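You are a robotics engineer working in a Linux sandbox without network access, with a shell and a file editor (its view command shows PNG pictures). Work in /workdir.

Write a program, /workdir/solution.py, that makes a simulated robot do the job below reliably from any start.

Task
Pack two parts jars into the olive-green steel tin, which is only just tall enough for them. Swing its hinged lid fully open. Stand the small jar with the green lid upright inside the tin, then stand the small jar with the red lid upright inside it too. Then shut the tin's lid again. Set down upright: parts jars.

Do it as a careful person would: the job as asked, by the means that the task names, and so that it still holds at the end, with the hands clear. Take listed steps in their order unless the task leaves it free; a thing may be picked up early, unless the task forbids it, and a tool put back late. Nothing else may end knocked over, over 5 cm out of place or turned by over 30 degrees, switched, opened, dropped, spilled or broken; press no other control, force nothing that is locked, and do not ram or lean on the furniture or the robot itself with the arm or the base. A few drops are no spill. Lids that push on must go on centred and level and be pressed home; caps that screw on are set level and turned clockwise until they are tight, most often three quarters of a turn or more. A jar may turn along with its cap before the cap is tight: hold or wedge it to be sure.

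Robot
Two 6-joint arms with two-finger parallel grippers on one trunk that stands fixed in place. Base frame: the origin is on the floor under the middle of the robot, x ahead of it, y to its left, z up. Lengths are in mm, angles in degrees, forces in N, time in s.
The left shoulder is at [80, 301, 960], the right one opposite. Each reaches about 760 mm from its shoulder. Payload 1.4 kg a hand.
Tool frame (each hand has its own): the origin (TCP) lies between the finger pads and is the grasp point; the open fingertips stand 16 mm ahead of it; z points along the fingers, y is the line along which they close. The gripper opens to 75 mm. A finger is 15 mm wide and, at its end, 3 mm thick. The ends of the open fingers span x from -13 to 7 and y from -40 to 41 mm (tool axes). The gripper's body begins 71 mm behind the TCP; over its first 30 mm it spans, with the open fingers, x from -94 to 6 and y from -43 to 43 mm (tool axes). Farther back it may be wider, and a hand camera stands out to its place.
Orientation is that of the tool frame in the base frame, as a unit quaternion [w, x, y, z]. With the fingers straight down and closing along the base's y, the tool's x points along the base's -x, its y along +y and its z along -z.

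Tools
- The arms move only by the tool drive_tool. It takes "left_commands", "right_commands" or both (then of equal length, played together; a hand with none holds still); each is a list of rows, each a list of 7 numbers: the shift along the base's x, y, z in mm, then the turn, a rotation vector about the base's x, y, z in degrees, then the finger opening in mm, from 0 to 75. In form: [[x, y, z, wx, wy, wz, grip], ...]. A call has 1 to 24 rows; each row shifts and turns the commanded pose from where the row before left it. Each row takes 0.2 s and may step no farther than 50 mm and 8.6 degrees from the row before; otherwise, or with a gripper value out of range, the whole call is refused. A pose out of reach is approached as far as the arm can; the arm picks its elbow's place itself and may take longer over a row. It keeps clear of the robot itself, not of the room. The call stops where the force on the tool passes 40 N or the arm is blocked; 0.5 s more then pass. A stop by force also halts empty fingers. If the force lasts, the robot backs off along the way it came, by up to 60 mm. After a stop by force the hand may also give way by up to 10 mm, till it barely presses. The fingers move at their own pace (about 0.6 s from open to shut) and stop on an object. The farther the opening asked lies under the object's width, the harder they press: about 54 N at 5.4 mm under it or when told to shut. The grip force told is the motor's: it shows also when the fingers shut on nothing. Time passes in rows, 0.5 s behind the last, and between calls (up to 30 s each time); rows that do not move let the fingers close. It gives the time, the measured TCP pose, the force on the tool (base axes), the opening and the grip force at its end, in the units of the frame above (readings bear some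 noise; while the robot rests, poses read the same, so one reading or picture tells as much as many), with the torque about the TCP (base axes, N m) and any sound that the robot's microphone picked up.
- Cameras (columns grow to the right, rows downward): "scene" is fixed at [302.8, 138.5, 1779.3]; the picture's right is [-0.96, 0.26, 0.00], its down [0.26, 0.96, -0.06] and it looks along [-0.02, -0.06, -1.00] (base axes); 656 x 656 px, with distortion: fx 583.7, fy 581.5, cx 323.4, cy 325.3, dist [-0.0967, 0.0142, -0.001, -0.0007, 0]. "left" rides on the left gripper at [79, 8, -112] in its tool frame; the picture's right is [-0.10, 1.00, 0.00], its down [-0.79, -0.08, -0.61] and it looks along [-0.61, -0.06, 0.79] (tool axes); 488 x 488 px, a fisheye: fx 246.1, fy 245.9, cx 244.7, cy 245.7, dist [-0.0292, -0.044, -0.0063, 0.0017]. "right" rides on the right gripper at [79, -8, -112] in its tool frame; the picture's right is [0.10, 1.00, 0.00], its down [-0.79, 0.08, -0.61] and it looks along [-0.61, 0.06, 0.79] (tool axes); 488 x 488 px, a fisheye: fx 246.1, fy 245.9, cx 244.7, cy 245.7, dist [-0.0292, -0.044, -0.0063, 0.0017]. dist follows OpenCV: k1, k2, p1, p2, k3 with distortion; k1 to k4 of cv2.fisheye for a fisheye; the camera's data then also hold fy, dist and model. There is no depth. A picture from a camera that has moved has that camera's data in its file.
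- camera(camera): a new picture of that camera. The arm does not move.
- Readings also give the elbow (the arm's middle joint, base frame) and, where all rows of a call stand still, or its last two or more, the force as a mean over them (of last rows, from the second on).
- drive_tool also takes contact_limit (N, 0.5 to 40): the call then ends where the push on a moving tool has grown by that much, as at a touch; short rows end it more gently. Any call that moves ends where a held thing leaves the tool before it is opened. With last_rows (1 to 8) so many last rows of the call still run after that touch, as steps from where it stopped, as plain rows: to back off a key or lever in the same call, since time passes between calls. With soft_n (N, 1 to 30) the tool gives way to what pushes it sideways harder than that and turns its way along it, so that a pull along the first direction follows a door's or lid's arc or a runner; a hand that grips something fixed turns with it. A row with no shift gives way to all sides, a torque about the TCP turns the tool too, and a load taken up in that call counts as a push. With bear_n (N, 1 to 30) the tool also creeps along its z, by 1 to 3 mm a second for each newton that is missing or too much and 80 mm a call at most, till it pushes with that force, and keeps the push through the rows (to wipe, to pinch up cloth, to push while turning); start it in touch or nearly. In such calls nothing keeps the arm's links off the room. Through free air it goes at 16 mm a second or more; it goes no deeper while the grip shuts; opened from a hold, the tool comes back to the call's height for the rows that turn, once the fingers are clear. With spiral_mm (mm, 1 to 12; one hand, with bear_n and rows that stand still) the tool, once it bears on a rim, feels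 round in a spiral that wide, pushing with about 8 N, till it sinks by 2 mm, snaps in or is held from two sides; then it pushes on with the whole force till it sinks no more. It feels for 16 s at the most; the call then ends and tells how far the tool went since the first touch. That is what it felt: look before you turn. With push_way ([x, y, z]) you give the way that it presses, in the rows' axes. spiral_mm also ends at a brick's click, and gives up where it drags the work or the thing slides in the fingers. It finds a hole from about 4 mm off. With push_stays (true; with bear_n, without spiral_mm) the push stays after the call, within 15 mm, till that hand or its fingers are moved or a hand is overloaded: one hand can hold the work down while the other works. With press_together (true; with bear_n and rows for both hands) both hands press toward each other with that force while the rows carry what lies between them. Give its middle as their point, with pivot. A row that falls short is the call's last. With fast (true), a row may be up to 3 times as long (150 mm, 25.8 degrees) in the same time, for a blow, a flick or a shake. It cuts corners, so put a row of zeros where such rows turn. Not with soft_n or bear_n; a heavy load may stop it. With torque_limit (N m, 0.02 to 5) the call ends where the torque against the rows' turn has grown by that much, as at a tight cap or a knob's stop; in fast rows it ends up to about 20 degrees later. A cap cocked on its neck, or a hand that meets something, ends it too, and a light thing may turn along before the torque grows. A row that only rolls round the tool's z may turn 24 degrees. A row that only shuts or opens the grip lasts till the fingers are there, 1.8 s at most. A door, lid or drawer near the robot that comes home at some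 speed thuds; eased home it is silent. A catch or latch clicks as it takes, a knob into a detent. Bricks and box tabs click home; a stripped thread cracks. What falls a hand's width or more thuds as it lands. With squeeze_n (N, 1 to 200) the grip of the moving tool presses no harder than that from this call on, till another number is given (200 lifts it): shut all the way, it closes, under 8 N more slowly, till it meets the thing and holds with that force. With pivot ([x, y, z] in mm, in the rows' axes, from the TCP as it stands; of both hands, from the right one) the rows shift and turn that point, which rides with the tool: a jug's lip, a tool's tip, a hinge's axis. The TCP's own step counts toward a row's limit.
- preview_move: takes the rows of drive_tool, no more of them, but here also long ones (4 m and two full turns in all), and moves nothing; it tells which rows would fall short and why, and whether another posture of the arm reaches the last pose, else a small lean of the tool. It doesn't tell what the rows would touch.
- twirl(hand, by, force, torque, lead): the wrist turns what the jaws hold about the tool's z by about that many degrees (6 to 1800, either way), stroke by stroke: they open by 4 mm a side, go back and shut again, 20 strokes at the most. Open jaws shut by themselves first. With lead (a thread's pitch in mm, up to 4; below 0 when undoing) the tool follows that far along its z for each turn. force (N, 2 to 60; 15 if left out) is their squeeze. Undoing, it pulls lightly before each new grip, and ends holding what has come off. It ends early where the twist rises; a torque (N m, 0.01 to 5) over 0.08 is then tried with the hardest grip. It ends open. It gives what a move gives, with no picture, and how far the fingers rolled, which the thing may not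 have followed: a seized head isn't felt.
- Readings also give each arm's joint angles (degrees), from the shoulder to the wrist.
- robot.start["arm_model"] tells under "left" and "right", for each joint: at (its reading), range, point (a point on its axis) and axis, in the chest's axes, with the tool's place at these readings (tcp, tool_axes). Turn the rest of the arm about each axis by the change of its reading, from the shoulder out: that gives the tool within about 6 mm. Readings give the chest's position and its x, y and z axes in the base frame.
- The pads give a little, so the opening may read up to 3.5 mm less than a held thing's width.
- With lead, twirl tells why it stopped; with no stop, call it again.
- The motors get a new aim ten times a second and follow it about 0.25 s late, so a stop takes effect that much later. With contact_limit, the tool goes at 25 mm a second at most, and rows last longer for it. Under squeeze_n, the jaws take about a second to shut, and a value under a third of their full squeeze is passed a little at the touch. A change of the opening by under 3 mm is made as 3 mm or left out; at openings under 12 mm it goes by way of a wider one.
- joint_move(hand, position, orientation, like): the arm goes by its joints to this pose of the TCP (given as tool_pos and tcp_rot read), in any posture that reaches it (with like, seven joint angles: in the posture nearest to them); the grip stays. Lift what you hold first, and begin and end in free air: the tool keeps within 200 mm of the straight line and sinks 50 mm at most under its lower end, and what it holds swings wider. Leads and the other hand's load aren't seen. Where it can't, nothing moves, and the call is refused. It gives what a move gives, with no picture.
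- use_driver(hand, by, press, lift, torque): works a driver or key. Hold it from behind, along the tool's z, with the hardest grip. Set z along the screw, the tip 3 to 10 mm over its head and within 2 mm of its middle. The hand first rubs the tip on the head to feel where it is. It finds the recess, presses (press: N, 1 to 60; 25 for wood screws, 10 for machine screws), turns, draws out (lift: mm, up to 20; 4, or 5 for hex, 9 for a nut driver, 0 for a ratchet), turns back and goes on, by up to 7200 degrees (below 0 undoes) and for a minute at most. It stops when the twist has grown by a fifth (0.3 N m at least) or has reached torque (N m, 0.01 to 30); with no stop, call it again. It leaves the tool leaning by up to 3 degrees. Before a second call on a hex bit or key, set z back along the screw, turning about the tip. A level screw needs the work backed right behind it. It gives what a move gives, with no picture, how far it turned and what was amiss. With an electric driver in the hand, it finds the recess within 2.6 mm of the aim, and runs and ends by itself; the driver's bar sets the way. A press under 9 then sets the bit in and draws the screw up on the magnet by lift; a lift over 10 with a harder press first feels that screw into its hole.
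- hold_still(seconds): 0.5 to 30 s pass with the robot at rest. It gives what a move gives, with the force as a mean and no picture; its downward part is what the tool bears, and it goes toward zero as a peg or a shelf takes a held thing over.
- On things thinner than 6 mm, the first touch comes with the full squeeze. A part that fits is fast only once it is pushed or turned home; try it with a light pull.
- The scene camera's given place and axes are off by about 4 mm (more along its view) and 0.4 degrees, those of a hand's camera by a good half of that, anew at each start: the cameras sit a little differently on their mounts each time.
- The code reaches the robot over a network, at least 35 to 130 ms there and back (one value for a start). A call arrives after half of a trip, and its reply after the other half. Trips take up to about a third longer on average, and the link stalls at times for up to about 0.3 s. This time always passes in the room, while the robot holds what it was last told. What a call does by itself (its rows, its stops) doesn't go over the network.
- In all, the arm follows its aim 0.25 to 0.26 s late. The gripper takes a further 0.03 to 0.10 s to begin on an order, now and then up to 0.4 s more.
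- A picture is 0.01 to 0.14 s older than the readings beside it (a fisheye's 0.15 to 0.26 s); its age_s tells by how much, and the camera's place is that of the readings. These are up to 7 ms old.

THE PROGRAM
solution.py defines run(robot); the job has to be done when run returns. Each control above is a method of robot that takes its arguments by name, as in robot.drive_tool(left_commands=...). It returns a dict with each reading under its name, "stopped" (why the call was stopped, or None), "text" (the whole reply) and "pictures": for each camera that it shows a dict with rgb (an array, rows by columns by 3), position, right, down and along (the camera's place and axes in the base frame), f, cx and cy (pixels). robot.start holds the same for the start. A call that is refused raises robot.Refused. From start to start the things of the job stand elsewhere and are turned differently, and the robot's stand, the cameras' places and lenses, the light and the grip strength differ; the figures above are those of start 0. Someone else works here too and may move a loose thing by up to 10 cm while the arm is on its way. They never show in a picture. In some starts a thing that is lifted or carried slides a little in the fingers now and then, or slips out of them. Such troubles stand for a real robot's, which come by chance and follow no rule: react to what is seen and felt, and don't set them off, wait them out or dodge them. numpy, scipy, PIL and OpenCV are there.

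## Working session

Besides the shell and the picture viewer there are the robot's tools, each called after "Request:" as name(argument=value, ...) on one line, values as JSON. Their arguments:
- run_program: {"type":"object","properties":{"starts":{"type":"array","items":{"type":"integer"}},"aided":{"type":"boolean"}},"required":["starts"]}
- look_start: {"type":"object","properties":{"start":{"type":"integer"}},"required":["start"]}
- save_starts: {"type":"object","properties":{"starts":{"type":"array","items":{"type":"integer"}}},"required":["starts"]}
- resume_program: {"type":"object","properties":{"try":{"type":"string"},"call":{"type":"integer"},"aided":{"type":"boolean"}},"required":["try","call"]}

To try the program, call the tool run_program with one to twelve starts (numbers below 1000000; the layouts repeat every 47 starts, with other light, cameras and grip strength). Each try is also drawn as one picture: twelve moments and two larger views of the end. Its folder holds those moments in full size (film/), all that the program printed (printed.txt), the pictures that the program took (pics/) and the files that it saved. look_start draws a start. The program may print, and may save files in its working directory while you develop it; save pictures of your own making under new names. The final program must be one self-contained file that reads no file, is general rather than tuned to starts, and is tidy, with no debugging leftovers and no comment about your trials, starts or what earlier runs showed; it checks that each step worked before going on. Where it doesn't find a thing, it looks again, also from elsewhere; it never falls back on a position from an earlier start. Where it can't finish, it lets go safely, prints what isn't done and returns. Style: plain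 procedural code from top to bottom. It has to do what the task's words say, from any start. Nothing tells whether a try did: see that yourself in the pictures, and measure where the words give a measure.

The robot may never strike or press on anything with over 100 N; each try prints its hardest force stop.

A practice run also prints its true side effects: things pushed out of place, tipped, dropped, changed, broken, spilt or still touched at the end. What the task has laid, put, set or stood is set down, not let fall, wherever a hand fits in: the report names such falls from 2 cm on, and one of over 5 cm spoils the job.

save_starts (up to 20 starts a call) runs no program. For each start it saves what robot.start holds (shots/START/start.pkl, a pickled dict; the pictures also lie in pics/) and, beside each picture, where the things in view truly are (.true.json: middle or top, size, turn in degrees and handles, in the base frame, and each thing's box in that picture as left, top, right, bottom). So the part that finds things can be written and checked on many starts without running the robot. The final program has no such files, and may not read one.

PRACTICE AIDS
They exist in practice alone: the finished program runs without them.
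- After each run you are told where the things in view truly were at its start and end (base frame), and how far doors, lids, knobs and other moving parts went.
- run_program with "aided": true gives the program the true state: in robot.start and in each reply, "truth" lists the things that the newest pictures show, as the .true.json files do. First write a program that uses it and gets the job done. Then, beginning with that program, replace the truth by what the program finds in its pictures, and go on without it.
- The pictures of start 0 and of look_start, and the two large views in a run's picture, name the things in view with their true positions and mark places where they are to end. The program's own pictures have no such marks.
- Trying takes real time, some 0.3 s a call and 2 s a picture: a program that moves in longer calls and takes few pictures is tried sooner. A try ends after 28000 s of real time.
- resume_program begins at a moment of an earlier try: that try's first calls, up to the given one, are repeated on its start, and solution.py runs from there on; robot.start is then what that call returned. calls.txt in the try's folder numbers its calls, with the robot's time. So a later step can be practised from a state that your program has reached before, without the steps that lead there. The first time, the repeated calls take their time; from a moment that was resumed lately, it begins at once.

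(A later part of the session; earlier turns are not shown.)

```bash
cd /workdir; cat src/c_planning.py
```

```text
# ---------------------------------------------------------------- planning
# A world is a dict: "tin" (its pose), "angle" (of its lid), "jars" (colour: pose, of those not in a hand),
# "packed" (the colours that have been stood in the tin) and "bare" (places on the bench free of clutter).

FINGERS_DOWN = np.diag([-1.0, 1.0, -1.0])
JOINT_LIMITS = np.array([125.0, 88.0, 175.0, 88.0, 88.0, 118.0])
LEAST_ELBOW = 39.0          # stretched farther than this, the soft arm sways
CHEST = (make_pose([49, 0, 876]), np.array([119.0, 432.0, 22.0]), False)
CLUTTER_TOP = 822.0
BAR_IN_HAND = np.array([-2.0, 0.0, 5.0])
JAR_IN_HAND = np.array([-4.0, 0.0, 0.0])
GRIP_DEPTH = 9.0            # a jar is held this far under its top, so that the pads lie on its body
BAR_OPENING = 24.0
JAR_OPENING = 74.0
NARROW_OPENING = 58.0
RELEASE_OPENING = 55.0
HOVER = 45.0
LIFT = 25.0
OVER_RIM = 80.0
NO_WAY = 9.0                # the cost of a later step for which no way has been found
FAILED_POSES = {hand: [] for hand in HANDS}   # poses at which a step has failed are shunned from then on


def tool_pose(hand, joints):
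    swing, shoulder, bend, wrist, side, roll = np.moveaxis(np.asarray(joints, float), -1, 0)
    base = turn_about(UP, swing)
    upper, fore, link = (base @ turn_about([0, 1, 0], a) for a in (shoulder, shoulder + bend, shoulder + bend + wrist))
    rot = link @ turn_about([-1, 0, 0], side) @ turn_about(UP, roll)
    place = base @ [20.0, 0, 0] + upper @ [0, 0, 264.0] + fore @ [-60.0, 0, 245.0] + link @ [0, 0, 74.0]
    return make_pose(ARM_BASE[hand] + place + rot @ [44.0, 0, 166.3], rot)


def joint_room(hand, poses):
    """How far poses lie inside what the arm can do, in degrees."""
    joints = solve_arm(hand, poses)[0] - JOINT_ERROR[hand]
    return np.minimum((JOINT_LIMITS - np.abs(joints)).min(-1), joints[..., 2] - LEAST_ELBOW)


def obstacles_in(world, without=None, hollow=False, handle=True):
    """Boxes and cylinders as (pose, half sizes, round)."""
    tin = world["tin"]
    body, lid = tin_boxes(tin, world["angle"])
    things = [CHEST, (*lid, False)]
    if hollow:
        things += [(body[0] @ make_pose([s * 74, 0, 0]), np.array([1.0, 55, 31]), False) for s in (-1, 1)]
        things += [(body[0] @ make_pose([0, s * 54, 0]), np.array([75, 1.0, 31]), False) for s in (-1, 1)]
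    else:
        things.append((*body, False))
    hinge = lid_frame(tin, world["angle"])
    if handle:
        things.append((hinge @ make_pose(BAR - [0, 0, 9]), np.array([BAR_HALF + 3, 3, 12]), False))
    else:
        things += [(hinge @ make_pose(BAR + [s * BAR_HALF, 0, -12]), np.array([3.0, 3, 8]), True) for s in (-1, 1)]
    for colour, jar in world["jars"].items():
        if colour != without:
            things.append((jar @ make_pose([0, 0, -JAR_HEIGHT / 2]), np.array([JAR_RADIUS, 0, JAR_HEIGHT / 2]), True))
    return things


def gaps(centres, radii, obstacles):
    """The least gap between each set of balls and the obstacles."""
    flat = centres.reshape(-1, 3).astype(np.float32).T.copy()
    least = np.full(flat.shape[1], 999.0, np.float32)
    for pose, half, is_round in obstacles:
        x, y, z = np.abs(pose[:3, :3].T.astype(np.float32) @ (flat - pose[:3, 3:].astype(np.float32)))
        x, y = (np.hypot(x, y) - half[0], y * 0 - 999) if is_round else (x - half[0], y - half[1])
        z = z - half[2]
        outside = np.sqrt(np.maximum(x, 0) ** 2 + np.maximum(y, 0) ** 2 + np.maximum(z, 0) ** 2)
        least = np.minimum(least, outside + np.minimum(np.maximum(np.maximum(x, y), z), 0))
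    return (least.reshape(centres.shape[:-1]) - radii).min(-1)


def jar_balls(jar):
    """Balls that fill a jar."""
    ring = [(15 * np.cos(a), 15 * np.sin(a), z) for a in np.radians(range(0, 360, 45)) for z in (-7, -29, -51)]
    return apply(jar, ring), np.full(len(ring), 9.0)


def shortfall(value, good, least):
    """No cost above the good value, a cost of 1 at the least value allowed, and forbidden below it."""
    return np.where(value < least, np.inf, (np.maximum(good - value, 0) / (good - least)) ** 2)


def pose_cost(hand, poses, opening, obstacles, good_gap, least_gap, least_room):
    """What speaks against each pose: joints near their ends, narrow gaps, parts down among the clutter, past failures."""
    cost = shortfall(joint_room(hand, poses), 16.0, least_room)
    for failed in FAILED_POSES[hand]:
        cost += 0.6 * np.maximum(1 - turn_between(poses, failed) / 30, 0) * (np.linalg.norm((poses - failed)[..., :3, 3], axis=-1) < 40)
    possible = np.isfinite(cost)
    if possible.any():
        centres, radii = body_balls(hand, poses[possible], opening)
        from_tips = np.linalg.norm(centres[0] - poses[possible][0, :3, 3], axis=1)
        radii = radii + 0.035 * np.minimum(from_tips, 250.0)
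        heights = centres[..., 2] - radii
        cost[possible] += shortfall(gaps(centres, radii, obstacles), good_gap, least_gap)
        cost[possible] += shortfall(heights.min(-1) - BENCH, 8.0, 2.0)
        cost[possible] += 0.7 * shortfall(heights[:, from_tips > 65].min(-1), CLUTTER_TOP, BENCH + 4)
    return cost


def backed_off(poses, distance):
    return shifted(poses, -distance * poses[..., :3, 2])


def turn_between(poses, other):
    """Angles between orientations, in degrees."""
    return np.degrees(np.arccos(np.clip(((poses[..., :3, :3] * other[:3, :3]).sum((-1, -2)) - 1) / 2, -1, 1)))


def handle_poses(tin, angle, flip, leans, tilts):
    """Pinches across the handle's bar: leaning about the bar, and tilted along it."""
    rot = tin[:3, :3] @ turn_about([-1, 0, 0], leans) @ turn_about(UP, flip) @ turn_about([0, -1, 0], tilts) @ FINGERS_DOWN
    return make_pose(apply(lid_frame(tin, angle), [BAR])[0] - rot @ BAR_IN_HAND, rot)


def tin_between(tin, end_tin, share):
    rot = turn(share * turn_vector(end_tin[:3, :3] @ tin[:3, :3].T)) @ tin[:3, :3]
    return make_pose(tin[:3, 3] + share * (end_tin - tin)[:3, 3], rot)


def plan_lead(world, end_tin, end_angle, hands=HANDS, near=None, least_room=5.0):
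    """The best way to lead the handle till tin and lid stand as asked: cost, hand, and the tool's poses.

    The round bar can roll between the pads, so the tool need not turn as far as the lid does.
    """
    leans, tilts = np.meshgrid(np.arange(-50, 91, 5.0), np.arange(-30, 61, 5.0), indexing="ij")
    extent = abs(end_angle - world["angle"]) + turn_between(end_tin, world["tin"]) + np.linalg.norm(end_tin - world["tin"]) / 2
    shares = np.linspace(0, 1, max(2, int(extent / 10 + 1.5)))
    angles = world["angle"] + shares * (end_angle - world["angle"])
    moves = [(a, b) for a in range(-3, 4) for b in (-1, 0, 1)]
    best = (np.inf, None, None)
    for hand in hands:
        for flip in (0.0, 180.0):
            sources, total = [], None
            for index, (share, angle) in enumerate(zip(shares, angles)):
                tin = tin_between(world["tin"], end_tin, share)
                poses = handle_poses(tin, angle, flip, leans, tilts)
                obstacles = obstacles_in({**world, "tin": tin, "angle": angle}, handle=False)
                if index == 0:
                    total = np.zeros(leans.shape) if near is None else (turn_between(poses, near) / 20) ** 2
                    total[total > 9] = np.inf
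                else:
                    padded = np.pad(total, 3, constant_values=np.inf)
                    rolled = angle - angles[index - 1]
                    options = np.array([padded[3 - a:3 - a + len(total), 3 - b:3 - b + total.shape[1]]
                                        + 0.0004 * (5 * a - 0.5 * rolled) ** 2 + 0.015 * b * b for a, b in moves])
                    total = options.min(0)
                    sources.append(options.argmin(0))
                total[np.abs(leans - angle) > 95] = np.inf
                live = np.isfinite(total)
                if not live.any():
                    break
                total[live] += 3 / len(angles) * pose_cost(hand, poses[live], 6.0, obstacles, 6.0, 1.5, least_room)
                total += (tilts / 45) ** 2 / len(angles)
                if index in (0, len(angles) - 1):
                    total += 0.5 * ((leans - angle + 10) / 70) ** 2
                    for distance, least_gap in ((0.0, 0.5), (14.0, 0.5), (30.0, 2.0)):
                        live = np.isfinite(total)
                        total[live] += 0.5 * pose_cost(hand, backed_off(poses[live], distance), BAR_OPENING,
                                                       obstacles, 6.0, least_gap, least_room - 1)
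            if total.min() < best[0]:
                cells = [np.unravel_index(total.argmin(), total.shape)]
                for source in sources[::-1]:
                    cells.append(tuple(np.subtract(cells[-1], moves[source[cells[-1]]])))
                cells.reverse()
                fine = np.linspace(0, 1, 2 * len(shares) - 1)
                way = [np.interp(fine, shares, values) for values in (angles, [leans[c] for c in cells], [tilts[c] for c in cells])]
                poses = [handle_poses(tin_between(world["tin"], end_tin, share), angle, flip, lean, tilt)
                         for share, angle, lean, tilt in zip(fine, *way)]
                best = (total.min(), hand, np.array(poses))
    return best


def holds_at(tilts, depth, ahead):
    """Tool poses in a jar's frame, with the pads along its sides and its axis this far ahead of their middle."""
    rot = turn_about([0, -1, 0], tilts) @ FINGERS_DOWN
    return make_pose([0, 0, -depth] - rot @ (JAR_IN_HAND + [0, 0, ahead]), rot)


GRIP_TILTS = np.arange(-45, 66, 5.0)
STANDING_HOLDS = holds_at(GRIP_TILTS, GRIP_DEPTH, 0.0)
LYING_HOLDS = np.concatenate([holds_at(np.arange(-135, 136, 5.0), GRIP_DEPTH, 0.0),
                              holds_at(np.arange(-150, 151, 10.0), JAR_HEIGHT / 2, 6.0)])
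SPINS = make_pose(np.zeros(3), turn_about(UP, np.arange(-180, 180, 10.0)))


def summed_cost(hand, stages, obstacles, good_gap, least_gap, least_room):
    """The cost of passing through several (poses, opening), worked out only where it is still possible."""
    total = np.zeros(stages[0][0].shape[:-2])
    for poses, _ in stages:
        total[joint_room(hand, poses) < least_room] = np.inf
    for poses, opening in stages:
        live = np.isfinite(total)
        total[live] += pose_cost(hand, poses[live], opening, obstacles, good_gap, least_gap, least_room) * 2 / len(stages)
    return total


def pick_manner(world, colour):
    """How wide the fingers open for a jar, how high it is lifted, and the good and the least gap around the hand."""
    jar = world["jars"][colour]
    if is_inside(world, jar):
        return NARROW_OPENING, OVER_RIM, 9.0, 0.0
    return (JAR_OPENING, LIFT, 14.0, 2.0) if is_upright(jar) else (NARROW_OPENING, LIFT, 12.0, 0.0)


def pick_cost(world, colour, hand, grips, least_room):
    opening, lift, good_gap, least_gap = pick_manner(world, colour)
    stages = [(backed_off(grips, d), opening) for d in (0.0, HOVER / 2, HOVER)]
    stages.append((shifted(grips, lift * UP), 2 * JAR_RADIUS))
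    return summed_cost(hand, stages, obstacles_in(world, without=colour, hollow=lift == OVER_RIM), good_gap, least_gap, least_room)


def place_cost(world, colour, hand, grips, least_room):
    stages = [(shifted(grips, height * UP), RELEASE_OPENING) for height in (0.0, OVER_RIM, OVER_RIM / 3)]
    return summed_cost(hand, stages, obstacles_in(world, without=colour, hollow=True), 9.0, 0.0, least_room)


def is_inside(world, jar):
    middle = into(world["tin"], middle_of(jar))
    return abs(middle[0]) < TIN_HALF[0] - 10 and abs(middle[1]) < TIN_HALF[1] - 10


def is_upright(jar):
    return jar[2, 2] > 0.9


def stands_in_tin(world, jar):
    return is_upright(jar) and is_inside(world, jar)


def slots_in(world, colour, sides=(-1, 1)):
    """Free poses for a jar in the tin, toward the given ends of it, and what speaks against each."""
    others = [into(world["tin"], middle_of(jar)) for name, jar in world["jars"].items() if name != colour and is_inside(world, jar)]
    across = (20, 26, 32, 38, 44) if others else (26, 32, 38, 44)
    slots = np.array([(side * x, y, 2.0 + JAR_HEIGHT) for side in sides for x in across for y in range(-24, 25, 8)])
    gap = (TIN_HALF[:2] - 2.0 - JAR_RADIUS - np.abs(slots[:, :2])).min(1)
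    for other in others:
        gap = np.minimum(gap, np.linalg.norm((slots - other)[:, :2], axis=1) - 2 * JAR_RADIUS)
    cost = shortfall(gap, 15.0, 5.0) + (0.0 if others else ((44 - np.abs(slots[:, 0])) / 18) ** 2)
    return world["tin"] @ make_pose(slots[np.isfinite(cost)]), cost[np.isfinite(cost)]


def spots_on_bench(world, colour, places, lying_yaws=None):
    """The same on the bench, near places that are known to be bare: standing, or lying at the given yaws."""
    offsets = np.array([(0, 0), (18, 0), (-18, 0), (0, 18), (0, -18)])
    middles = [place + offset for place in places for offset in offsets]
    spots = make_pose([(*middle, BENCH + JAR_HEIGHT) for middle in middles])
    if lying_yaws is not None:
        spots = np.array([lying_jar(middle, yaw) for yaw in lying_yaws for middle in middles])
    cost = shortfall(gaps(*jar_balls(spots), obstacles_in(world, without=colour)), 40.0, 12.0)
    cost += np.resize(offsets.any(1) * 0.2, len(spots))
    return spots[np.isfinite(cost)], cost[np.isfinite(cost)]


def plan_transfer(world, colour, slots, slot_costs, least_room=5.0):
    """The best way to stand a jar at one of the slots: cost, hand, the grip, the slot, and the grip there."""
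    best = (np.inf, None, None, None, None)
    jar = world["jars"][colour]
    holds = STANDING_HOLDS if is_upright(jar) else LYING_HOLDS
    grips = jar @ SPINS @ holds[:, None]
    awkward = (GRIP_TILTS[:, None] - 15) / 60 if is_upright(jar) else 2 * grips[..., 2, 1]
    for hand in HANDS:
        picks = pick_cost(world, colour, hand, grips, least_room) + awkward ** 2
        for hold in np.argsort(picks.min(1)):
            if picks[hold].min() >= best[0] or not len(slots):
                break
            releases = slots[:, None] @ SPINS @ holds[hold]
            costs = place_cost(world, colour, hand, releases, least_room) + slot_costs[:, None] + picks[hold].min()
            if costs.min() < best[0]:
                slot, spin = np.unravel_index(costs.argmin(), costs.shape)
                best = (costs.min(), hand, grips[hold, picks[hold].argmin()], slots[slot], releases[slot, spin])
    return best


def with_tin(world, tin):
    """The world with the tin, and what is in it, moved to this pose."""
    change = tin @ np.linalg.inv(world["tin"])
    return {**world, "tin": tin, "jars": {name: change @ jar if is_inside(world, jar) else jar for name, jar in world["jars"].items()}}


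def with_jar(world, colour, jar):
    return {**world, "jars": {**world["jars"], colour: jar}}


def loose_jars(world):
    return [colour for colour in ("green", "red") if colour not in world["packed"]]


def plan_packing(world, least_room=5.0):
    """The cost of packing all loose jars into the open tin, and the transfer of the first of them."""
    world = {**world, "angle": LID_OPEN}
    colour, *later = loose_jars(world)
    best = (np.inf, None)
    for sides in ([(-1,), (1,)] if later else [(-1, 1)]):
        transfer = plan_transfer(world, colour, *slots_in(world, colour, sides), least_room)
        cost = transfer[0]
        if later and cost < best[0]:
            after = with_jar(world, colour, transfer[3])
            cost += min(plan_transfer(after, later[0], *slots_in(after, later[0]), least_room)[0], NO_WAY)
        if cost < best[0]:
            best = (cost, transfer)
    return best


def plan_relay(world, colour):
    """The cost and the transfer of a jar to a spot on the bench from which it can be packed, or where at least it stands."""
    best = (np.inf, None)
    for place in world["bare"]:
        transfer = plan_transfer(world, colour, *spots_on_bench(world, colour, [place]), 2.5)
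        if transfer[0] < best[0]:
            later = plan_packing(with_jar(world, colour, transfer[3]))[0]
            later = later if is_upright(world["jars"][colour]) else min(later, NO_WAY) / 3
            best = min(best, (transfer[0] + later, transfer), key=lambda plan: plan[0])
    return best


def plan_turning(world, colour):
    """The same for a fallen jar that first has to be laid elsewhere, so that it can be stood up from there."""
    best = (np.inf, None)
    for place in world["bare"]:
        for yaw in range(0, 360, 45):
            transfer = plan_transfer(world, colour, *spots_on_bench(world, colour, [place], [yaw]), 2.5)
            if transfer[0] + 2.0 < best[0]:
                later = plan_relay(with_jar(world, colour, transfer[3]), colour)[0]
                best = min(best, (transfer[0] + later, transfer), key=lambda plan: plan[0])
    return best


def plan_release(world, hand, carried, slots, slot_costs, near=None):
    """The tool's pose at which to stand a carried jar at one of the slots, close to the near pose, or None.

    Where the arm cannot hold the jar quite upright, it may lean by what the jar settles by itself.
    """
    foot = make_pose([0, 0, -JAR_HEIGHT])
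    spins = make_pose(np.zeros(3), turn_about(UP, np.arange(-180, 180, 5.0)))
    best = (np.inf, None)
    for lean in [(0, 0), (4, 0), (-4, 0), (0, 4), (0, -4), (3, 3), (3, -3), (-3, 3), (-3, -3)]:
        penalty = 0.6 * any(lean)
        if len(slots) == 0 or best[0] < 2.0:
            break
        leaning = foot @ make_pose(1.5 * any(lean) * UP, turn([*lean, 0])) @ np.linalg.inv(foot)
        poses = slots[:, None] @ leaning @ spins @ np.linalg.inv(carried)
        costs = np.tile(slot_costs[:, None] + penalty, len(spins))
        if near is not None:
            costs += (turn_between(poses, near) / 30) ** 2 + (np.linalg.norm((poses - near)[..., :2, 3], axis=-1) / 25) ** 2
        live = costs < best[0]
        costs[live] += place_cost(world, None, hand, poses[live], least_room=2.5)
        if costs.min() < best[0]:
            best = (costs.min(), poses[np.unravel_index(costs.argmin(), costs.shape)])
    LOG('release', best[0])
    return best[1]


def job_cost(world, limit=np.inf):
    """What speaks against doing the whole job with the tin about where it stands. Opening drags it a little."""
    total = 0.0
    for drag, yaw in ((0, 0), (9, 4), (9, -4)):
        near = with_tin(world, world["tin"] @ make_pose([0, drag, 0], turn_about(UP, yaw)))
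        cost = plan_lead(near, near["tin"], LID_OPEN)[0]
        cost += plan_packing(near)[0] if cost < limit else np.inf
        if not drag and cost >= limit:
            return np.inf
        total += min(cost, NO_WAY) / 3 if drag else cost / 3
    return total


def plan_tin_place(world):
    """Where the shut tin should stand so that everything is within reach; it is left alone if that will do."""
    best = (job_cost(world), world["tin"])
    shifts = [(0.0, 0.0)] + [(d * np.cos(a), d * np.sin(a)) for d in (20, 40) for a in np.radians(range(0, 360, 45))]
    places = [(2.0 + 0.5 * (np.hypot(x, y) / 40) ** 2 + 0.6 * (yaw / 40) ** 2,
               make_pose(world["tin"][:3, 3] + [x, y, 0], turn_about(UP, yaw) @ world["tin"][:3, :3]))
              for x, y in shifts for yaw in range(-90, 91, 15) if x or y or yaw]
    standing = [jar for jar in world["jars"].values() if not is_inside(world, jar)]
    for cost, tin in sorted(places, key=lambda place: place[0]):
        if cost + 1.5 > best[0]:
            break
        swept = [(*tin_boxes(tin_between(world["tin"], tin, share), 0.0)[0], False) for share in (0.3, 0.6, 1.0)]
        now = [(*tin_boxes(world["tin"], 0.0)[0], False)]
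        if any(gaps(*jar_balls(jar), swept) < min(10.0, gaps(*jar_balls(jar), now)) for jar in standing):
            continue
        cost += job_cost(with_tin(world, tin), best[0] - cost)
        if cost < best[0]:
            cost += 0.5 * plan_lead(world, tin, 0.0)[0]
            best = min(best, (cost, tin), key=lambda place: place[0])
    LOG('tin place', best[0])
    return best[1]
```

```bash
cd /workdir; cat src/d_motion.py dev/log.py
```

```text
# ---------------------------------------------------------------- moving
# The rig is a dict: the robot, its latest reading, and for each hand the commanded pose ("aim"),
# the commanded opening, the trim that makes up for the sag of its joints, the doubt about JOINT_ERROR,
# and its load: None, or a jar's colour and its pose in the tool frame.

JOINT_LAG = np.array([0.2, 0.7, 0.35, 0.2, 0.2, 0.2])


def read_pose(rig, hand):
    w, x, y, z = rig["reading"][hand + "_tcp_rot"]
    return make_pose(rig["reading"][hand + "_tool_pos"], Rotation.from_quat([x, y, z, w]).as_matrix())


def make_rig(robot):
    rig = {"robot": robot, "reading": robot.start}
    rig["aim"] = {hand: read_pose(rig, hand) for hand in HANDS}
    rig["opening"] = {hand: JAR_OPENING for hand in HANDS}
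    rig["load"] = {hand: None for hand in HANDS}
    rig["trim"] = {hand: np.zeros(6) for hand in HANDS}
    rig["doubt"] = {hand: np.diag(np.array([1.0, 1.5, 1.5, 2.0, 2.0, 3.5]) ** 2) for hand in HANDS}
    return rig


def joints_of(rig, hand):
    return solve_arm(hand, read_pose(rig, hand))[0] + JOINT_ERROR[hand]


def pose_of(rig, hand):
    return tool_pose(hand, joints_of(rig, hand))


def width_of(rig, hand):
    return rig["reading"][hand + "_width"]


def is_holding(rig, hand):
    """Whether the hand still has its jar. A jar that has slipped out is forgotten."""
    if rig["opening"][hand] > 0.0 or width_of(rig, hand) < 36.0:
        rig["load"][hand] = None
    return rig["load"][hand] is not None


def nearest_joints(hand, poses):
    """Joint angles for poses; a pose that is out of reach is approached as far as the arm can."""
    joints = solve_arm(hand, poses, LEAST_ELBOW - 17.0)[0] - JOINT_ERROR[hand]
    return np.clip(joints, 1.5 - JOINT_LIMITS, JOINT_LIMITS - 1.5) + JOINT_ERROR[hand]


def subdivide(hand, path, step):
    """A path of joint angles cut into pieces of about this many mm, which get shorter toward both ends."""
    fine = np.vstack([path[:1]] + [np.linspace(start, end, 9)[1:] for start, end in zip(path[:-1], path[1:])])
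    poses = tool_pose(hand, fine)
    shift = np.linalg.norm(np.diff(poses[:, :3, 3], axis=0), axis=1) / step
    turned = np.linalg.norm(turn_vector(poses[1:, :3, :3] @ poses[:-1, :3, :3].transpose(0, 2, 1)), axis=1) / min(step / 2, 6.0)
    swung = np.abs(np.diff(fine[:, :3], axis=0) * [1, 1, 0.6]).max(1) / (step / 7)
    progress = np.append(0, np.cumsum(np.maximum.reduce([shift, turned, swung]) + 1e-6))
    speeds = np.convolve(np.ones(int(np.ceil(progress[-1]))), np.ones(3 if progress[-1] > 0.5 else 1))
    marks = np.append(0, np.cumsum(speeds)) / speeds.sum() * progress[-1]
    return np.stack([np.interp(marks, progress, angles) for angles in fine.T], 1)


def take_up_aim(rig, hand):
    """After a move that fell short the commanded pose is not known, so the tool's present pose is commanded."""
    reading = rig["reading"]
    rig["aim"][hand], rig["trim"][hand] = read_pose(rig, hand), np.zeros(6)
    with contextlib.suppress(rig["robot"].Refused):
        reply = rig["robot"].joint_move(hand=hand, position=reading[hand + "_tool_pos"],
                                        orientation=reading[hand + "_tcp_rot"], like=reading[hand + "_joint angles"])
        rig["reading"] = {**reply, "stopped": reading["stopped"]}


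def send_rows(rig, hand, rows, **options):
    """Play rows on one hand. False where the robot stopped short."""
    for first in range(0, len(rows), 24):
        commands = [[*map(float, row), float(rig["opening"][hand])] for row in rows[first:first + 24]]
        try:
            rig["reading"] = rig["robot"].drive_tool(**{hand + "_commands": commands}, **options)
            short = rig["reading"]["stopped"] or "out of reach" in rig["reading"]["text"]
        except rig["robot"].Refused:
            short = True
        if short:
            LOG('STOPPED', rig["reading"]["stopped"], rig["reading"]["text"][rig["reading"]["text"].find('out of reach'):][:150])
            take_up_aim(rig, hand)
            return False
    return True


def come_to_rest(rig, hand):
    for _ in range(4):
        before = read_pose(rig, hand)
        send_rows(rig, hand, np.zeros((1, 6)))
        if np.linalg.norm((read_pose(rig, hand) - before)[:3, 3]) < 1.0:
            break


def drive(rig, hand, path, step=12.0):
    """Move through a list of joint angles, leading each joint by what its friction holds back."""
    path = subdivide(hand, np.vstack([joints_of(rig, hand), *path]), step)
    lead = JOINT_LAG * np.tanh(np.diff(path, axis=0) / 0.15) + rig["trim"][hand]
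    aims = tool_pose(hand, np.clip(path[1:] - JOINT_ERROR[hand] + lead, -JOINT_LIMITS, JOINT_LIMITS))
    aims = np.concatenate([[rig["aim"][hand]], aims])
    rows = np.hstack([np.diff(aims[:, :3, 3], axis=0), turn_vector(aims[1:, :3, :3] @ aims[:-1, :3, :3].transpose(0, 2, 1))])
    parts = np.ceil(np.maximum(np.linalg.norm(rows[:, :3], axis=1) / 48, np.linalg.norm(rows[:, 3:], axis=1) / 8.2) + 1e-9)
    rows = np.repeat(rows / parts[:, None], parts.astype(int), axis=0)
    rig["aim"][hand] = aims[-1]
    return send_rows(rig, hand, np.vstack([rows, np.zeros(6)]))


def move(rig, hand, poses, step=12.0):
    return drive(rig, hand, nearest_joints(hand, np.array(poses)), step)


def settle(rig, hand, pose, tolerance=1.5):
    """Move to a pose and work off the miss that the soft joints leave."""
    goal = nearest_joints(hand, pose)
    for _ in range(4):
        if not drive(rig, hand, [goal]):
            return False
        if np.linalg.norm((pose_of(rig, hand) - tool_pose(hand, goal))[:3, 3]) > 4.0:
            come_to_rest(rig, hand)
        miss = np.linalg.norm((pose_of(rig, hand) - tool_pose(hand, goal))[:3, 3])
        if miss < tolerance or miss > 15:
            break
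        rig["trim"][hand] = np.clip(rig["trim"][hand] + 0.5 * (goal - joints_of(rig, hand)), -2.0, 2.0)
    if miss >= 5.0:
        LOG('NOTE', 'settle missed', miss)
        take_up_aim(rig, hand)
    return miss < 5.0


def set_fingers(rig, hand, opening, squeeze=200):
    rig["opening"][hand] = opening
    send_rows(rig, hand, np.zeros((3, 6)), squeeze_n=squeeze)
    return width_of(rig, hand)


def clearance_at(hand, joints, opening, obstacles, carried):
    """For each set of joint angles: the room to the known things, and the height over the clutter on the bench."""
    poses = tool_pose(hand, joints)
    centres, radii = body_balls(hand, poses, opening)
    if carried is not None:
        jar_centres, jar_radii = jar_balls(poses @ carried)
        centres, radii = np.concatenate([centres, jar_centres], -2), np.concatenate([radii, jar_radii])
    lowest = (centres[..., 2] - radii).min(-1)
    return np.minimum(gaps(centres, radii, obstacles), lowest - BENCH), lowest - CLUTTER_TOP


def plan_travel(hand, start, goal, opening, obstacles, carried):
    """A clear way between two sets of joint angles, or None. Three via points are bred over some rounds."""
    random = np.random.default_rng(0)
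    for spread in (1.0, 1.6, 2.2):
        mean = np.array([[0.05, 0, 0, 50], [0.5, 0, 0, 70], [0.95, 0, 0, 50]]) * [1, 1, 1, spread]
        scatter = np.tile([0.1, 35, 35, 45], (3, 1)) * spread
        kept = np.array([mean, mean * [1, 0, 0, 0]])
        for _ in range(int(4 * spread)):
            genes = np.concatenate([kept, random.normal(mean, scatter, (30, 3, 4))])
            vias = start + genes[..., :1].clip(0, 1) * (goal - start)
            vias = nearest_joints(hand, shifted(tool_pose(hand, vias), genes[..., 1:]))
            paths = np.concatenate([np.tile(start, (len(vias), 1, 1)), vias, np.tile(goal, (len(vias), 1, 1))], 1)
            steps = np.diff(paths, axis=1)
            samples = paths[:, :-1, None] + steps[:, :, None] * np.arange(0.0625, 1, 0.125)[:, None]
            room, headroom = clearance_at(hand, samples, opening, obstacles, carried)
            badness = 0.12 + np.maximum(1 - room / 40, 0) ** 2 + 30 * np.maximum(1 - room / 14, 0) ** 2
            badness += 0.5 * np.clip(1 - headroom / 25, 0, 1.5) ** 2
            order = np.argsort((badness.mean(-1) * np.linalg.norm(steps * [7, 7, 5, 4, 3, 1.5], axis=-1)).sum(-1))
            kept = genes[order[:6]]
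            mean, scatter = kept.mean(0), 0.6 * kept.std(0) + 0.4 * scatter
            if room[order[0]].min() > 30 and headroom[order[0]].min() > 15:
                break
        path = paths[order[0]]
        room = clearance_at(hand, subdivide(hand, path, 8.0), opening, obstacles, carried)[0]
        LOG('travel', hand, spread, room[0], room.min(), room[-1], tool_pose(hand, path)[1:, :3, 3].round())
        if room.min() > min(room[0] - 3, room[-1] - 3, 8.0):
            return path
    return None


def travel(rig, world, hand, goal):
    """Go to joint angles by a clear way."""
    carried = rig["load"][hand][1] if is_holding(rig, hand) else None
    opening = max(width_of(rig, hand), rig["opening"][hand])
    path = plan_travel(hand, joints_of(rig, hand), goal, opening, obstacles_in(world), carried)
    if path is None:
        return False
    return drive(rig, hand, path[1:], 30.0) or not rig["reading"]["stopped"] and np.abs(joints_of(rig, hand) - goal).max() < 5


def look(rig, camera):
    """A new view, in which the arms are masked. It holds the same view without the mask as "bare"."""
    if camera in HANDS:
        come_to_rest(rig, camera)
    picture = rig["robot"].camera(camera=camera)["pictures"][camera]
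    correction = pose_of(rig, camera) @ np.linalg.inv(read_pose(rig, camera)) if camera in HANDS else np.eye(4)
    view = bare = {**make_view(picture, correction), "from hand": camera in HANDS}
    for hand in HANDS:
        view = masked(view, *body_balls(hand, pose_of(rig, hand), width_of(rig, hand)))
    return {**view, "bare": bare}


def calibrate(rig, hand, seen, known):
    """Learn the joints' errors from a thing whose pose is known and which this hand's camera has just seen.

    Returns the correction that this brings to all that the camera has seen from here.
    """
    before = np.linalg.inv(pose_of(rig, hand))
    trials = tool_pose(hand, joints_of(rig, hand) + np.vstack([np.zeros(6), np.eye(6)])) @ before @ seen
    misses = np.hstack([(trials - known)[:, :3, 3], turn_vector(trials[:, :3, :3] @ known[:3, :3].T)])
    effect, doubt = (misses[1:] - misses[0]).T, rig["doubt"][hand] + 0.3 ** 2 * np.eye(6)
    gain = doubt @ effect.T @ np.linalg.inv(effect @ doubt @ effect.T + np.diag(np.array([12, 12, 3, 1.2, 1.2, 1.2]) ** 2))
    JOINT_ERROR[hand] = np.clip(JOINT_ERROR[hand] - gain @ misses[0], -7.0, 7.0)
    rig["doubt"][hand] = doubt - gain @ effect @ doubt
    LOG('calibrate', hand, JOINT_ERROR[hand])
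    return pose_of(rig, hand) @ before


# ---- development logging
import pickle as _pk, time as _tm
np.set_printoptions(precision=1, suppress=True, linewidth=220)
DEV_FIND = False
_S = {'rig': None, 'n': 0, 'f': None}
def _fmt(a):
    if isinstance(a, (float, np.floating)): return f'{a:.2f}'
    if isinstance(a, dict): return '{' + ' '.join(f'{k}:{_fmt(v)}' for k, v in a.items()) + '}'
    if isinstance(a, (tuple, list)): return '(' + ' '.join(_fmt(v) for v in a) + ')'
    return ' '.join(str(a).split())
def LOG(*a):
    if _S['f'] is None: _S['f'] = open('log.txt', 'w')
    t = _S['rig']['reading']['t'] if _S['rig'] else 0
    _S['f'].write(f'{t:6.1f} ' + ' '.join(_fmt(x) for x in a) + '\n'); _S['f'].flush()
_make_rig = make_rig
def make_rig(robot):
    _S['rig'] = _make_rig(robot); return _S['rig']
def _truth(r):
    t = r.get('truth')
    if not t: return
    t = t.get('things', t) if isinstance(t, dict) else t
    out = []
    for x in t:
        n = x['name']
        if n == 'battery tin lid': out.append(f"lid={x.get('now')}")
        elif n in ('steel battery tin', 'green jar lid', 'red jar lid') and 'centre' in x:
            out.append(f"{n.split()[0]}={x['centre']} yaw {x.get('yaw')}" + (f" tilt {x['tilt']}" if x.get('tilt') else ''))
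    LOG('     TRUTH', ' '.join(out))
class _Spy:
    def __init__(self, robot): self.r = robot; self.start = robot.start; self.Refused = robot.Refused; self.calls = 0
    def camera(self, camera):
        r = self.r.camera(camera=camera); _S['n'] += 1; self.calls += 1
        _pk.dump({'pic': r['pictures'][camera], 'cam': camera, 'r': {k: v for k, v in _S['rig']['reading'].items() if k != 'pictures'},
                  'truth': r.get('truth'), 'err': {h: JOINT_ERROR[h].copy() for h in HANDS}}, open(f"snap{_S['n']:03d}.pkl", 'wb'))
        LOG('SNAP', _S['n'], camera, 'call', self.calls); _truth(r)
        return r
    def joint_move(self, **k):
        self.calls += 1; LOG('NOTE', 'joint_move'); return self.r.joint_move(**k)
    def drive_tool(self, **k):
        if FAULT:
            r = _fault(self, k)
            if r is not None: return r
        r = self.r.drive_tool(**k); self.calls += 1
        if 'heard' in r['text']: LOG('HEARD', r['text'][r['text'].index('heard'):][:60])
        return r
FAULT = None
def _fault(spy, k):
    hand = 'left' if 'left_commands' in k else 'right'; rows = k[hand + '_commands']; load = _S['rig']['load'][hand]
    if 'plan' not in _S:
        rnd = np.random.default_rng(int(abs(spy.start['left_tool_pos'][0] * 10 + spy.start['right_tool_pos'][1] * 70)) + FAULT['seed'])
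        _S['plan'] = [str(rnd.choice(FAULT['colours'])), int(rnd.integers(*FAULT['rows']))]; LOG('NOTE', 'fault plan', _S['plan'])
    if load is None or load[0] != _S['plan'][0] or rows[0][6] > 0: return None
    n = _S['plan'][1]; _S['plan'][1] -= len(rows)
    if n >= len(rows): return None
    _S['plan'][0] = None
    rows = [list(x) for x in rows[:n + 3]]
    for x in rows[n:]: x[6] = 62.0
    spy.r.drive_tool(**{hand + '_commands': rows[:24]}); spy.calls += 2
    r = spy.r.drive_tool(**{hand + '_commands': [[0, 0, 0, 0, 0, 0, 62.0]] * 2 + [[0, 0, 0, 0, 0, 0, 0.0]] * 4})
    LOG('NOTE', 'FAULT drop', r[hand + '_tool_pos'], r[hand + '_width'])
    return {**r, 'stopped': 'the held thing left the tool'}
_run = run
def run(robot):
    _run(_Spy(robot)); LOG('END cpu', _tm.process_time())
```

```bash
cd /workdir; cat src/e_job.py
```

```text
# ---------------------------------------------------------------- looking the bench over

PARK_SWINGS = (35.0, 65.0, 10.0, -15.0, 90.0)
SEARCH_POSTURES = ((-25.0, 25.0), (-55.0, 10.0), (-10.0, 5.0), (10.0, 30.0))


def folded(hand, outward, tilt=10.0):
    """Joint angles with the arm drawn in, swung outward by this much, and the fingers tilted forward."""
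    return np.array([outward if hand == "left" else -outward, -5.0, 100.0, 85.0 - tilt, 0.0, 0.0])


def parks_for(rig, hand):
    """Parking postures, sorted by how much of the bench they hide from the scene camera."""
    eye = np.array(rig["robot"].start["pictures"]["scene"]["position"], float)
    ways = unit(np.array([(x, y, BENCH + 50) for x in range(200, 751, 50) for y in range(-400, 341, 50)]) - eye)
    hidden = []
    for order, swing in enumerate(PARK_SWINGS):
        centres, radii = body_balls(hand, tool_pose(hand, folded(hand, swing)), JAR_OPENING)
        misses = np.linalg.norm(np.cross(ways[:, None], centres - eye), axis=-1) - radii
        hidden.append((misses.min(1) < 10).sum() + order)
    return [folded(hand, PARK_SWINGS[index]) for index in np.argsort(hidden)]


def park(rig, world, hand, joints):
    """Take up a posture; where no clear way is found, rise first."""
    if np.abs(joints_of(rig, hand) - joints).max() < 6 or travel(rig, world, hand, joints):
        return True
    return move(rig, hand, [shifted(pose_of(rig, hand), 50 * UP)]) and travel(rig, world, hand, joints)


def swing_arms_aside(rig, world):
    for hand in HANDS:
        if joints_of(rig, hand)[0] * np.sign(ARM_BASE[hand][1]) < PARK_SWINGS[0] - 8:
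            park(rig, world, hand, folded(hand, PARK_SWINGS[0]))


def views_of_bench(rig, world):
    """Views from ever more places: from the scene camera past the parked arms, then from the hands."""
    for choice in (0, 1):
        for hand in HANDS:
            park(rig, world, hand, parks_for(rig, hand)[choice])
        yield look(rig, "scene")
    for swing, tilt in SEARCH_POSTURES:
        for hand in HANDS:
            swing_arms_aside(rig, world)
            if not is_holding(rig, hand) and park(rig, world, hand, folded(hand, swing, tilt)):
                yield look(rig, hand)


def survey(rig, world):
    """Find tin and jars anew. Returns what could not be found."""
    tin, jars = None, {}
    held = [rig["load"][hand][0] for hand in HANDS if is_holding(rig, hand)]
    for view in views_of_bench(rig, world):
        likely = (0.0, LID_OPEN) if world["angle"] < 50 else (LID_OPEN, 0.0)
        ajar = (20.0, 50.0, 80.0) if view["from hand"] else (80.0,)
        tin = tin or find_tin(view, likely, world["tin"] if world["bare"] else None) or find_tin(view, ajar)
        for colour in ("green", "red", "blue"):
            known = colour in jars or colour in held or colour in world["packed"] and (view["from hand"] or world["angle"] < 50)
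            jar = None if known else find_jar(view, colour)
            if jar is not None:
                jars[colour] = jar
        missing = [f"the {colour} jar" for colour in loose_jars(world) if colour not in jars and colour not in held]
        missing += [] if tin else ["the tin"]
        if not missing:
            break
    if tin:
        # A jar that turns up in the tin has fallen in. It counts as packed only after a try to stand it there properly.
        expected = [colour for colour, jar in world["jars"].items() if stands_in_tin(world, jar)]
        remembered = with_tin(world, tin[0])["jars"]
        world["tin"] = tin[0]
        world["angle"] = (world["angle"] + tin[1]) / 2 if abs(tin[1] - world["angle"]) < 6 else tin[1]
        world["jars"] = {**{colour: remembered[colour] for colour in world["packed"]}, **jars}
        world["packed"] = [colour for colour, jar in world["jars"].items() if colour in expected and stands_in_tin(world, jar)]
        for place in [tin[0][:3, 3]] + [middle_of(jar) for colour, jar in jars.items() if colour != "blue" and not is_inside(world, jar)]:
            if all(np.linalg.norm(place[:2] - other) > 40 for other in world["bare"]):
                world["bare"].append(place[:2])
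    LOG('survey', missing, tin and (tin[0][:2, 3], yaw_of(tin[0]), tin[1]), {c: j[:3, 3] for c, j in world["jars"].items()}, world["packed"])
    swing_arms_aside(rig, world)
    return missing


def sight_tin(rig, world, hand, view, learn=False, angle_slack=2.0):
    """Bring the world into line with the tin as this hand's camera shows it. False if it is not there.

    A first sight (learn) also shows the errors of the arm. One that is far off may as well mean that
    the tin has been moved, so it is believed only after the scene camera has looked again.
    """
    angles = [world["angle"] + d for d in (0, -8, -16, 8) if abs(d) <= angle_slack]
    found = locate_tin(view, world["tin"], angles, angle_slack)
    if found is None:
        return False
    tin, angle = found
    if learn:
        far_off = np.linalg.norm((tin - world["tin"])[:3, 3]) > 26 or turn_between(tin, world["tin"]) > 9
        world["in doubt"] = far_off and not world["in doubt"]
        if world["in doubt"]:
            return False
        tin = calibrate(rig, hand, tin, world["tin"]) @ tin
        for colour, jar in world["jars"].items():
            world["jars"][colour] = jar if is_inside(world, jar) else shifted(jar, (tin - world["tin"])[:3, 3])
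    world.update(with_tin(world, tin), angle=angle)
    return True


# ---------------------------------------------------------------- the lid

def back_away(rig, hand, distance):
    pose = pose_of(rig, hand)
    return move(rig, hand, [backed_off(pose, d) for d in np.linspace(0, distance, 5)[1:]])


def bar_place(tin, angle):
    return apply(lid_frame(tin, angle), [BAR])[0]


def pinch_handle(rig, world, hand, way, step, end_angle):
    """Find the handle with the hand's camera and pinch its bar. Returns the way as planned anew, or None."""
    rig["opening"][hand] = BAR_OPENING + 16
    if not travel(rig, world, hand, nearest_joints(hand, backed_off(way[0], 60))):
        return None
    for distance in (60, 28):
        if distance < 60:
            rig["opening"][hand] = BAR_OPENING
            settle(rig, hand, backed_off(way[0], distance))
        expected = bar_place(world["tin"], world["angle"])
        if not sight_tin(rig, world, hand, look(rig, hand), learn=distance == 60, angle_slack=4.0 if world["angle"] > 3 else 1.0):
            back_away(rig, hand, 65 - distance)
            return None
        better = plan_lead(world, world["tin"] @ step, end_angle, (hand,), way[0], least_room=2.5)[2] if distance == 60 else None
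        way = shifted(way, bar_place(world["tin"], world["angle"]) - expected) if better is None else better

    arrived = settle(rig, hand, backed_off(way[0], 14), 2.5) and settle(rig, hand, way[0])
    held = arrived and 3.0 < set_fingers(rig, hand, 0.0, 12 if abs(end_angle - world["angle"]) > 3 else 20) < 9.0
    LOG('pinch', held, width_of(rig, hand), (pose_of(rig, hand) - way[0])[:3, 3])
    if not held:
        set_fingers(rig, hand, BAR_OPENING)
        back_away(rig, hand, 55)
    return way if held else None


def lead_handle(rig, world, end_tin, end_angle):
    """Pinch the handle's bar, lead it till tin and lid stand as asked, and let go. False if it was not touched."""
    _, hand, way = plan_lead(world, end_tin, end_angle)
    if hand is None:
        _, hand, way = plan_lead(world, end_tin, end_angle, least_room=2.5)
    step = np.linalg.inv(world["tin"]) @ end_tin
    if hand is None:
        return False
    first, way = way[0], pinch_handle(rig, world, hand, way, step, end_angle)
    if way is None:
        FAILED_POSES[hand].append(first)
        return False

    led = move(rig, hand, way[:-2], 9.0)
    ending = way[-2:]
    if led and end_angle == LID_OPEN:
        # Led past its stop, the lid would tip the light tin and spring back; so the rest of the way is measured.
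        world["angle"] += (end_angle - world["angle"]) * (len(way) - 3) / (len(way) - 1)
        if sight_tin(rig, world, hand, look(rig, hand), angle_slack=8.0):
            rest = bar_place(world["tin"], LID_OPEN + 1.0) - bar_place(world["tin"], world["angle"])
            ending = [make_pose(pose_of(rig, hand)[:3, 3] + rest, way[-1][:3, :3])]
    led = led and move(rig, hand, ending, 2.5)
    if led and end_angle == 0.0:
        settle(rig, hand, ending[-1], 3.0)
    LOG('led', led, width_of(rig, hand), (pose_of(rig, hand) - ending[-1])[:3, 3])
    world.update(with_tin(world, world["tin"] @ step), angle=end_angle)
    set_fingers(rig, hand, BAR_OPENING)
    back_away(rig, hand, 55)
    view = look(rig, hand)
    if not sight_tin(rig, world, hand, view, angle_slack=3.0 if end_angle < 3 else 8.0):
        world["angle"] = LID_OPEN / 2
    return True


# ---------------------------------------------------------------- the jars

def take_jar(rig, world, colour, hand, grip):
    """Find a jar with the hand's camera, grip it, and lift it clear."""
    rig["opening"][hand], lift = pick_manner(world, colour)[:2]
    if not travel(rig, world, hand, nearest_joints(hand, backed_off(grip, 65))):
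        return False
    for distance in (65, 32):
        if distance < 65:
            move(rig, hand, [backed_off(grip, 60), backed_off(grip, distance)])
            settle(rig, hand, backed_off(grip, distance))
        known = world["jars"][colour]
        jar = locate_jar(look(rig, hand), colour, known, 45 if distance == 65 else 12)
        if jar is not None:
            yaw = turn_vector(jar[:3, :3] @ known[:3, :3].T)[2]
            world["jars"][colour] = jar = make_pose(jar[:3, 3], turn_about(UP, yaw) @ known[:3, :3])
            grip = jar @ np.linalg.inv(known) @ grip
        if jar is None or np.linalg.norm((jar - known)[:3, 3]) > 28 and np.isinf(pick_cost(world, colour, hand, grip[None], 2.5)):
            back_away(rig, hand, 70 - distance)
            return False

    arrived = settle(rig, hand, backed_off(grip, 15), 2.5) and settle(rig, hand, grip)
    if arrived:
        # The fingers close slowly and lightly at first, so as not to jolt the parts in the jar.
        for opening, squeeze in ((NARROW_OPENING, 200), (0.0, 4), (0.0, 18)):
            set_fingers(rig, hand, opening, squeeze)
    held = arrived and 38.0 < width_of(rig, hand) < 50.0
    LOG('grip', held, width_of(rig, hand), rig["reading"][hand + "_gripper_force"], (pose_of(rig, hand) - grip)[:3, 3])
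    if not held:
        set_fingers(rig, hand, pick_manner(world, colour)[0])
        back_away(rig, hand, 65)
        return False
    rig["load"][hand] = (colour, np.linalg.inv(pose_of(rig, hand)) @ world["jars"].pop(colour))
    move(rig, hand, [shifted(pose_of(rig, hand), height * UP) for height in np.linspace(0, lift, 5)[1:]])
    return is_holding(rig, hand)


def sight_load(rig, hand):
    """See how the jar sits in the fingers. Returns the view, in which the jar is masked."""
    view, tool = look(rig, hand), pose_of(rig, hand)
    colour, carried = rig["load"][hand]
    jar = locate_jar(view["bare"], colour, tool @ carried, 6, (8, 3, 8, 3, 8, 3), tool[:3, :3])
    if jar is not None:
        rig["load"][hand] = (colour, np.linalg.inv(tool) @ jar)
    return masked(view, *jar_balls(tool @ rig["load"][hand][1]))


def set_jar_down(rig, world, hand, release, height):
    """Lower the carried jar from this height till it stands, let go, and rise. False if something is in its way."""
    colour, carried = rig["load"][hand]
    lowered = all(settle(rig, hand, shifted(release, h * UP), 2.5) and is_holding(rig, hand) for h in (height, height / 2, 14.0))
    if lowered:
        move(rig, hand, [shifted(release, -5.0 * UP)], 5.0)
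        lowered = (pose_of(rig, hand) - release)[2, 3] < 8.0 and is_holding(rig, hand)
    LOG('lowered', lowered, width_of(rig, hand), (pose_of(rig, hand) - release)[:3, 3], rig["reading"][hand + "_force"])
    here = pose_of(rig, hand)
    if lowered:
        drive(rig, hand, [joints_of(rig, hand)])
        set_fingers(rig, hand, RELEASE_OPENING)
        world["jars"][colour] = here @ carried
    move(rig, hand, [shifted(here, h * UP) for h in np.linspace(0, release[2, 3] + height - here[2, 3], 6)[1:]])
    return lowered


def stand_in_tin(rig, world, hand, release):
    """Stand the carried jar in the tin, at or near this pose of the tool, and see that it stands there."""
    colour, carried = rig["load"][hand]
    sides = (-1, 1) if world["packed"] else (np.sign(into(world["tin"], (release @ carried)[:3, 3])[0]),)
    for attempt in range(4):
        if not travel(rig, world, hand, nearest_joints(hand, shifted(release, OVER_RIM * UP))) or not is_holding(rig, hand):
            return False
        if not sight_tin(rig, world, hand, sight_load(rig, hand), learn=attempt == 0, angle_slack=4.0):
            return False
        release = plan_release(world, hand, rig["load"][hand][1], *slots_in(world, colour, sides), release)
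        if release is None:
            return False
        above = shifted(release, OVER_RIM * UP)
        in_place = np.linalg.norm((above - pose_of(rig, hand))[:2, 3]) < 14 and turn_between(above, pose_of(rig, hand)) < 11
        if in_place and set_jar_down(rig, world, hand, release, OVER_RIM):
            jar = locate_jar(look(rig, hand), colour, world["jars"][colour], 12, (10, 10, 8, 4, 4, 0), outline=cap_outline)
            if jar is not None and abs(into(world["tin"], jar[:3, 3])[2] - 2 - JAR_HEIGHT) < 8 and stands_in_tin(world, jar):
                world["jars"][colour] = jar
                world["packed"].append(colour)
            return colour in world["packed"]
    return False


def put_on_bench(rig, world, hand, near=None):
    """Put the carried jar on a bare spot, at or near this pose of the tool; upright, if its hold allows."""
    sight_load(rig, hand)
    colour, carried = rig["load"][hand]
    for lying_yaws in (None, range(0, 360, 15)):
        release = plan_release(world, hand, carried, *spots_on_bench(world, colour, world["bare"], lying_yaws), near)
        if release is not None:
            arrived = travel(rig, world, hand, nearest_joints(hand, shifted(release, 45 * UP)))
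            return arrived and is_holding(rig, hand) and set_jar_down(rig, world, hand, release, 45.0)
    return False


def rise_from_lost_jar(rig, world, hand, colour):
    """A jar that has slipped out lies somewhere under the hand, which therefore leaves straight upward."""
    if colour not in world["jars"] and not is_holding(rig, hand):
        here = pose_of(rig, hand)
        move(rig, hand, [shifted(here, height * UP) for height in np.linspace(0, max(BENCH + 150 - here[2, 3], 0), 5)[1:]])


def pack_next_jar(rig, world):
    """Take the next jar into the tin, or to a spot from which that can be done. False if there is no way."""
    colour = loose_jars(world)[0]
    transfer, stand = plan_packing(world)[1] or plan_packing(world, 2.5)[1], stand_in_tin
    if transfer is None and not stands_in_tin(world, world["jars"][colour]):
        transfer, stand = plan_relay(world, colour)[1], put_on_bench
    if transfer is None and not is_upright(world["jars"][colour]):
        transfer = plan_turning(world, colour)[1]
    if transfer is None:
        return False
    _, hand, grip, _, release = transfer
    LOG('NOTE', 'transfer', colour, hand, transfer[0], stand.__name__, np.degrees(np.arcsin(-release[2, 0])))
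    if not take_jar(rig, world, colour, hand, grip):
        FAILED_POSES[hand].append(grip)
    elif not stand(rig, world, hand, release):
        FAILED_POSES[hand].append(release)
    rise_from_lost_jar(rig, world, hand, colour)
    return True


def deal_with_load(rig, world, hand, patient):
    """A jar is still in the hand: try the tin again where it now stands, or else put the jar down."""
    colour, carried = rig["load"][hand]
    release = None
    if patient and world["angle"] > 85 and colour == loose_jars(world)[0]:
        release = plan_release(world, hand, carried, *slots_in(world, colour))
    if release is None:
        put_on_bench(rig, world, hand)
    else:
        stand_in_tin(rig, world, hand, release)
    rise_from_lost_jar(rig, world, hand, colour)


# ---------------------------------------------------------------- the job

def give_up(rig, world, reason):
    """Put down what is still held, draw the arms back, and say what is left to do."""
    for hand in HANDS * 3:
        if is_holding(rig, hand):
            put_on_bench(rig, world, hand)
    swing_arms_aside(rig, world)
    left = [f"the {colour} jar does not stand in the tin" for colour in loose_jars(world)]
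    left += ["the lid is not shut"] if world["angle"] > 3.0 else []
    print(f"Not done, as {reason}: " + ", ".join(left or ["the tin is not back in its place"]) + ".")


def run(robot):
    rig = make_rig(robot)
    world = {"tin": make_pose([0, 0, -1000.0]), "angle": 0.0, "jars": {}, "packed": [], "bare": [], "in doubt": False}
    home = last_tin = None
    touched = False
    swings = carries = stuck = 0
    for _ in range(30):
        missing = survey(rig, world)
        loaded = [hand for hand in HANDS if is_holding(rig, hand)]
        if missing and not loaded:
            return give_up(rig, world, " and ".join(missing) + " could not be found")
        home = world["tin"] if home is None else home if touched else world["tin"] @ np.linalg.inv(last_tin) @ home
        last_tin, touched = world["tin"], False
        carries = carries + 1 if loaded else 0
        if loaded:
            deal_with_load(rig, world, loaded[0], carries < 3 and not missing)
        elif loose_jars(world) and world["angle"] < LID_OPEN - 3.5 - 3 * max(swings - 1, 0):
            place = plan_tin_place(world) if world["angle"] < 5 else world["tin"]
            touched = lead_handle(rig, world, place, LID_OPEN if place is world["tin"] else 0.0)
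            swings = swings + touched if world["angle"] > 80 else 0
        elif loose_jars(world):
            stuck = 0 if pack_next_jar(rig, world) else stuck + 1
            if stuck > 2:
                return give_up(rig, world, f"no hand can take the {loose_jars(world)[0]} jar into the tin")
            if stuck == 2 and plan_tin_place({**world, "angle": 0.0}) is not world["tin"]:
                touched = lead_handle(rig, world, world["tin"], -1.0)
        elif world["angle"] > 3.0:
            touched = lead_handle(rig, world, world["tin"], -1.0)
        elif np.linalg.norm((world["tin"] - home)[:2, 3]) > 22 or turn_between(world["tin"], home) > 12:
            touched = lead_handle(rig, world, home, 0.0)
        else:
            print("Done: both jars stand in the tin and its lid is shut.")
            return
    give_up(rig, world, "too many steps have failed")
```

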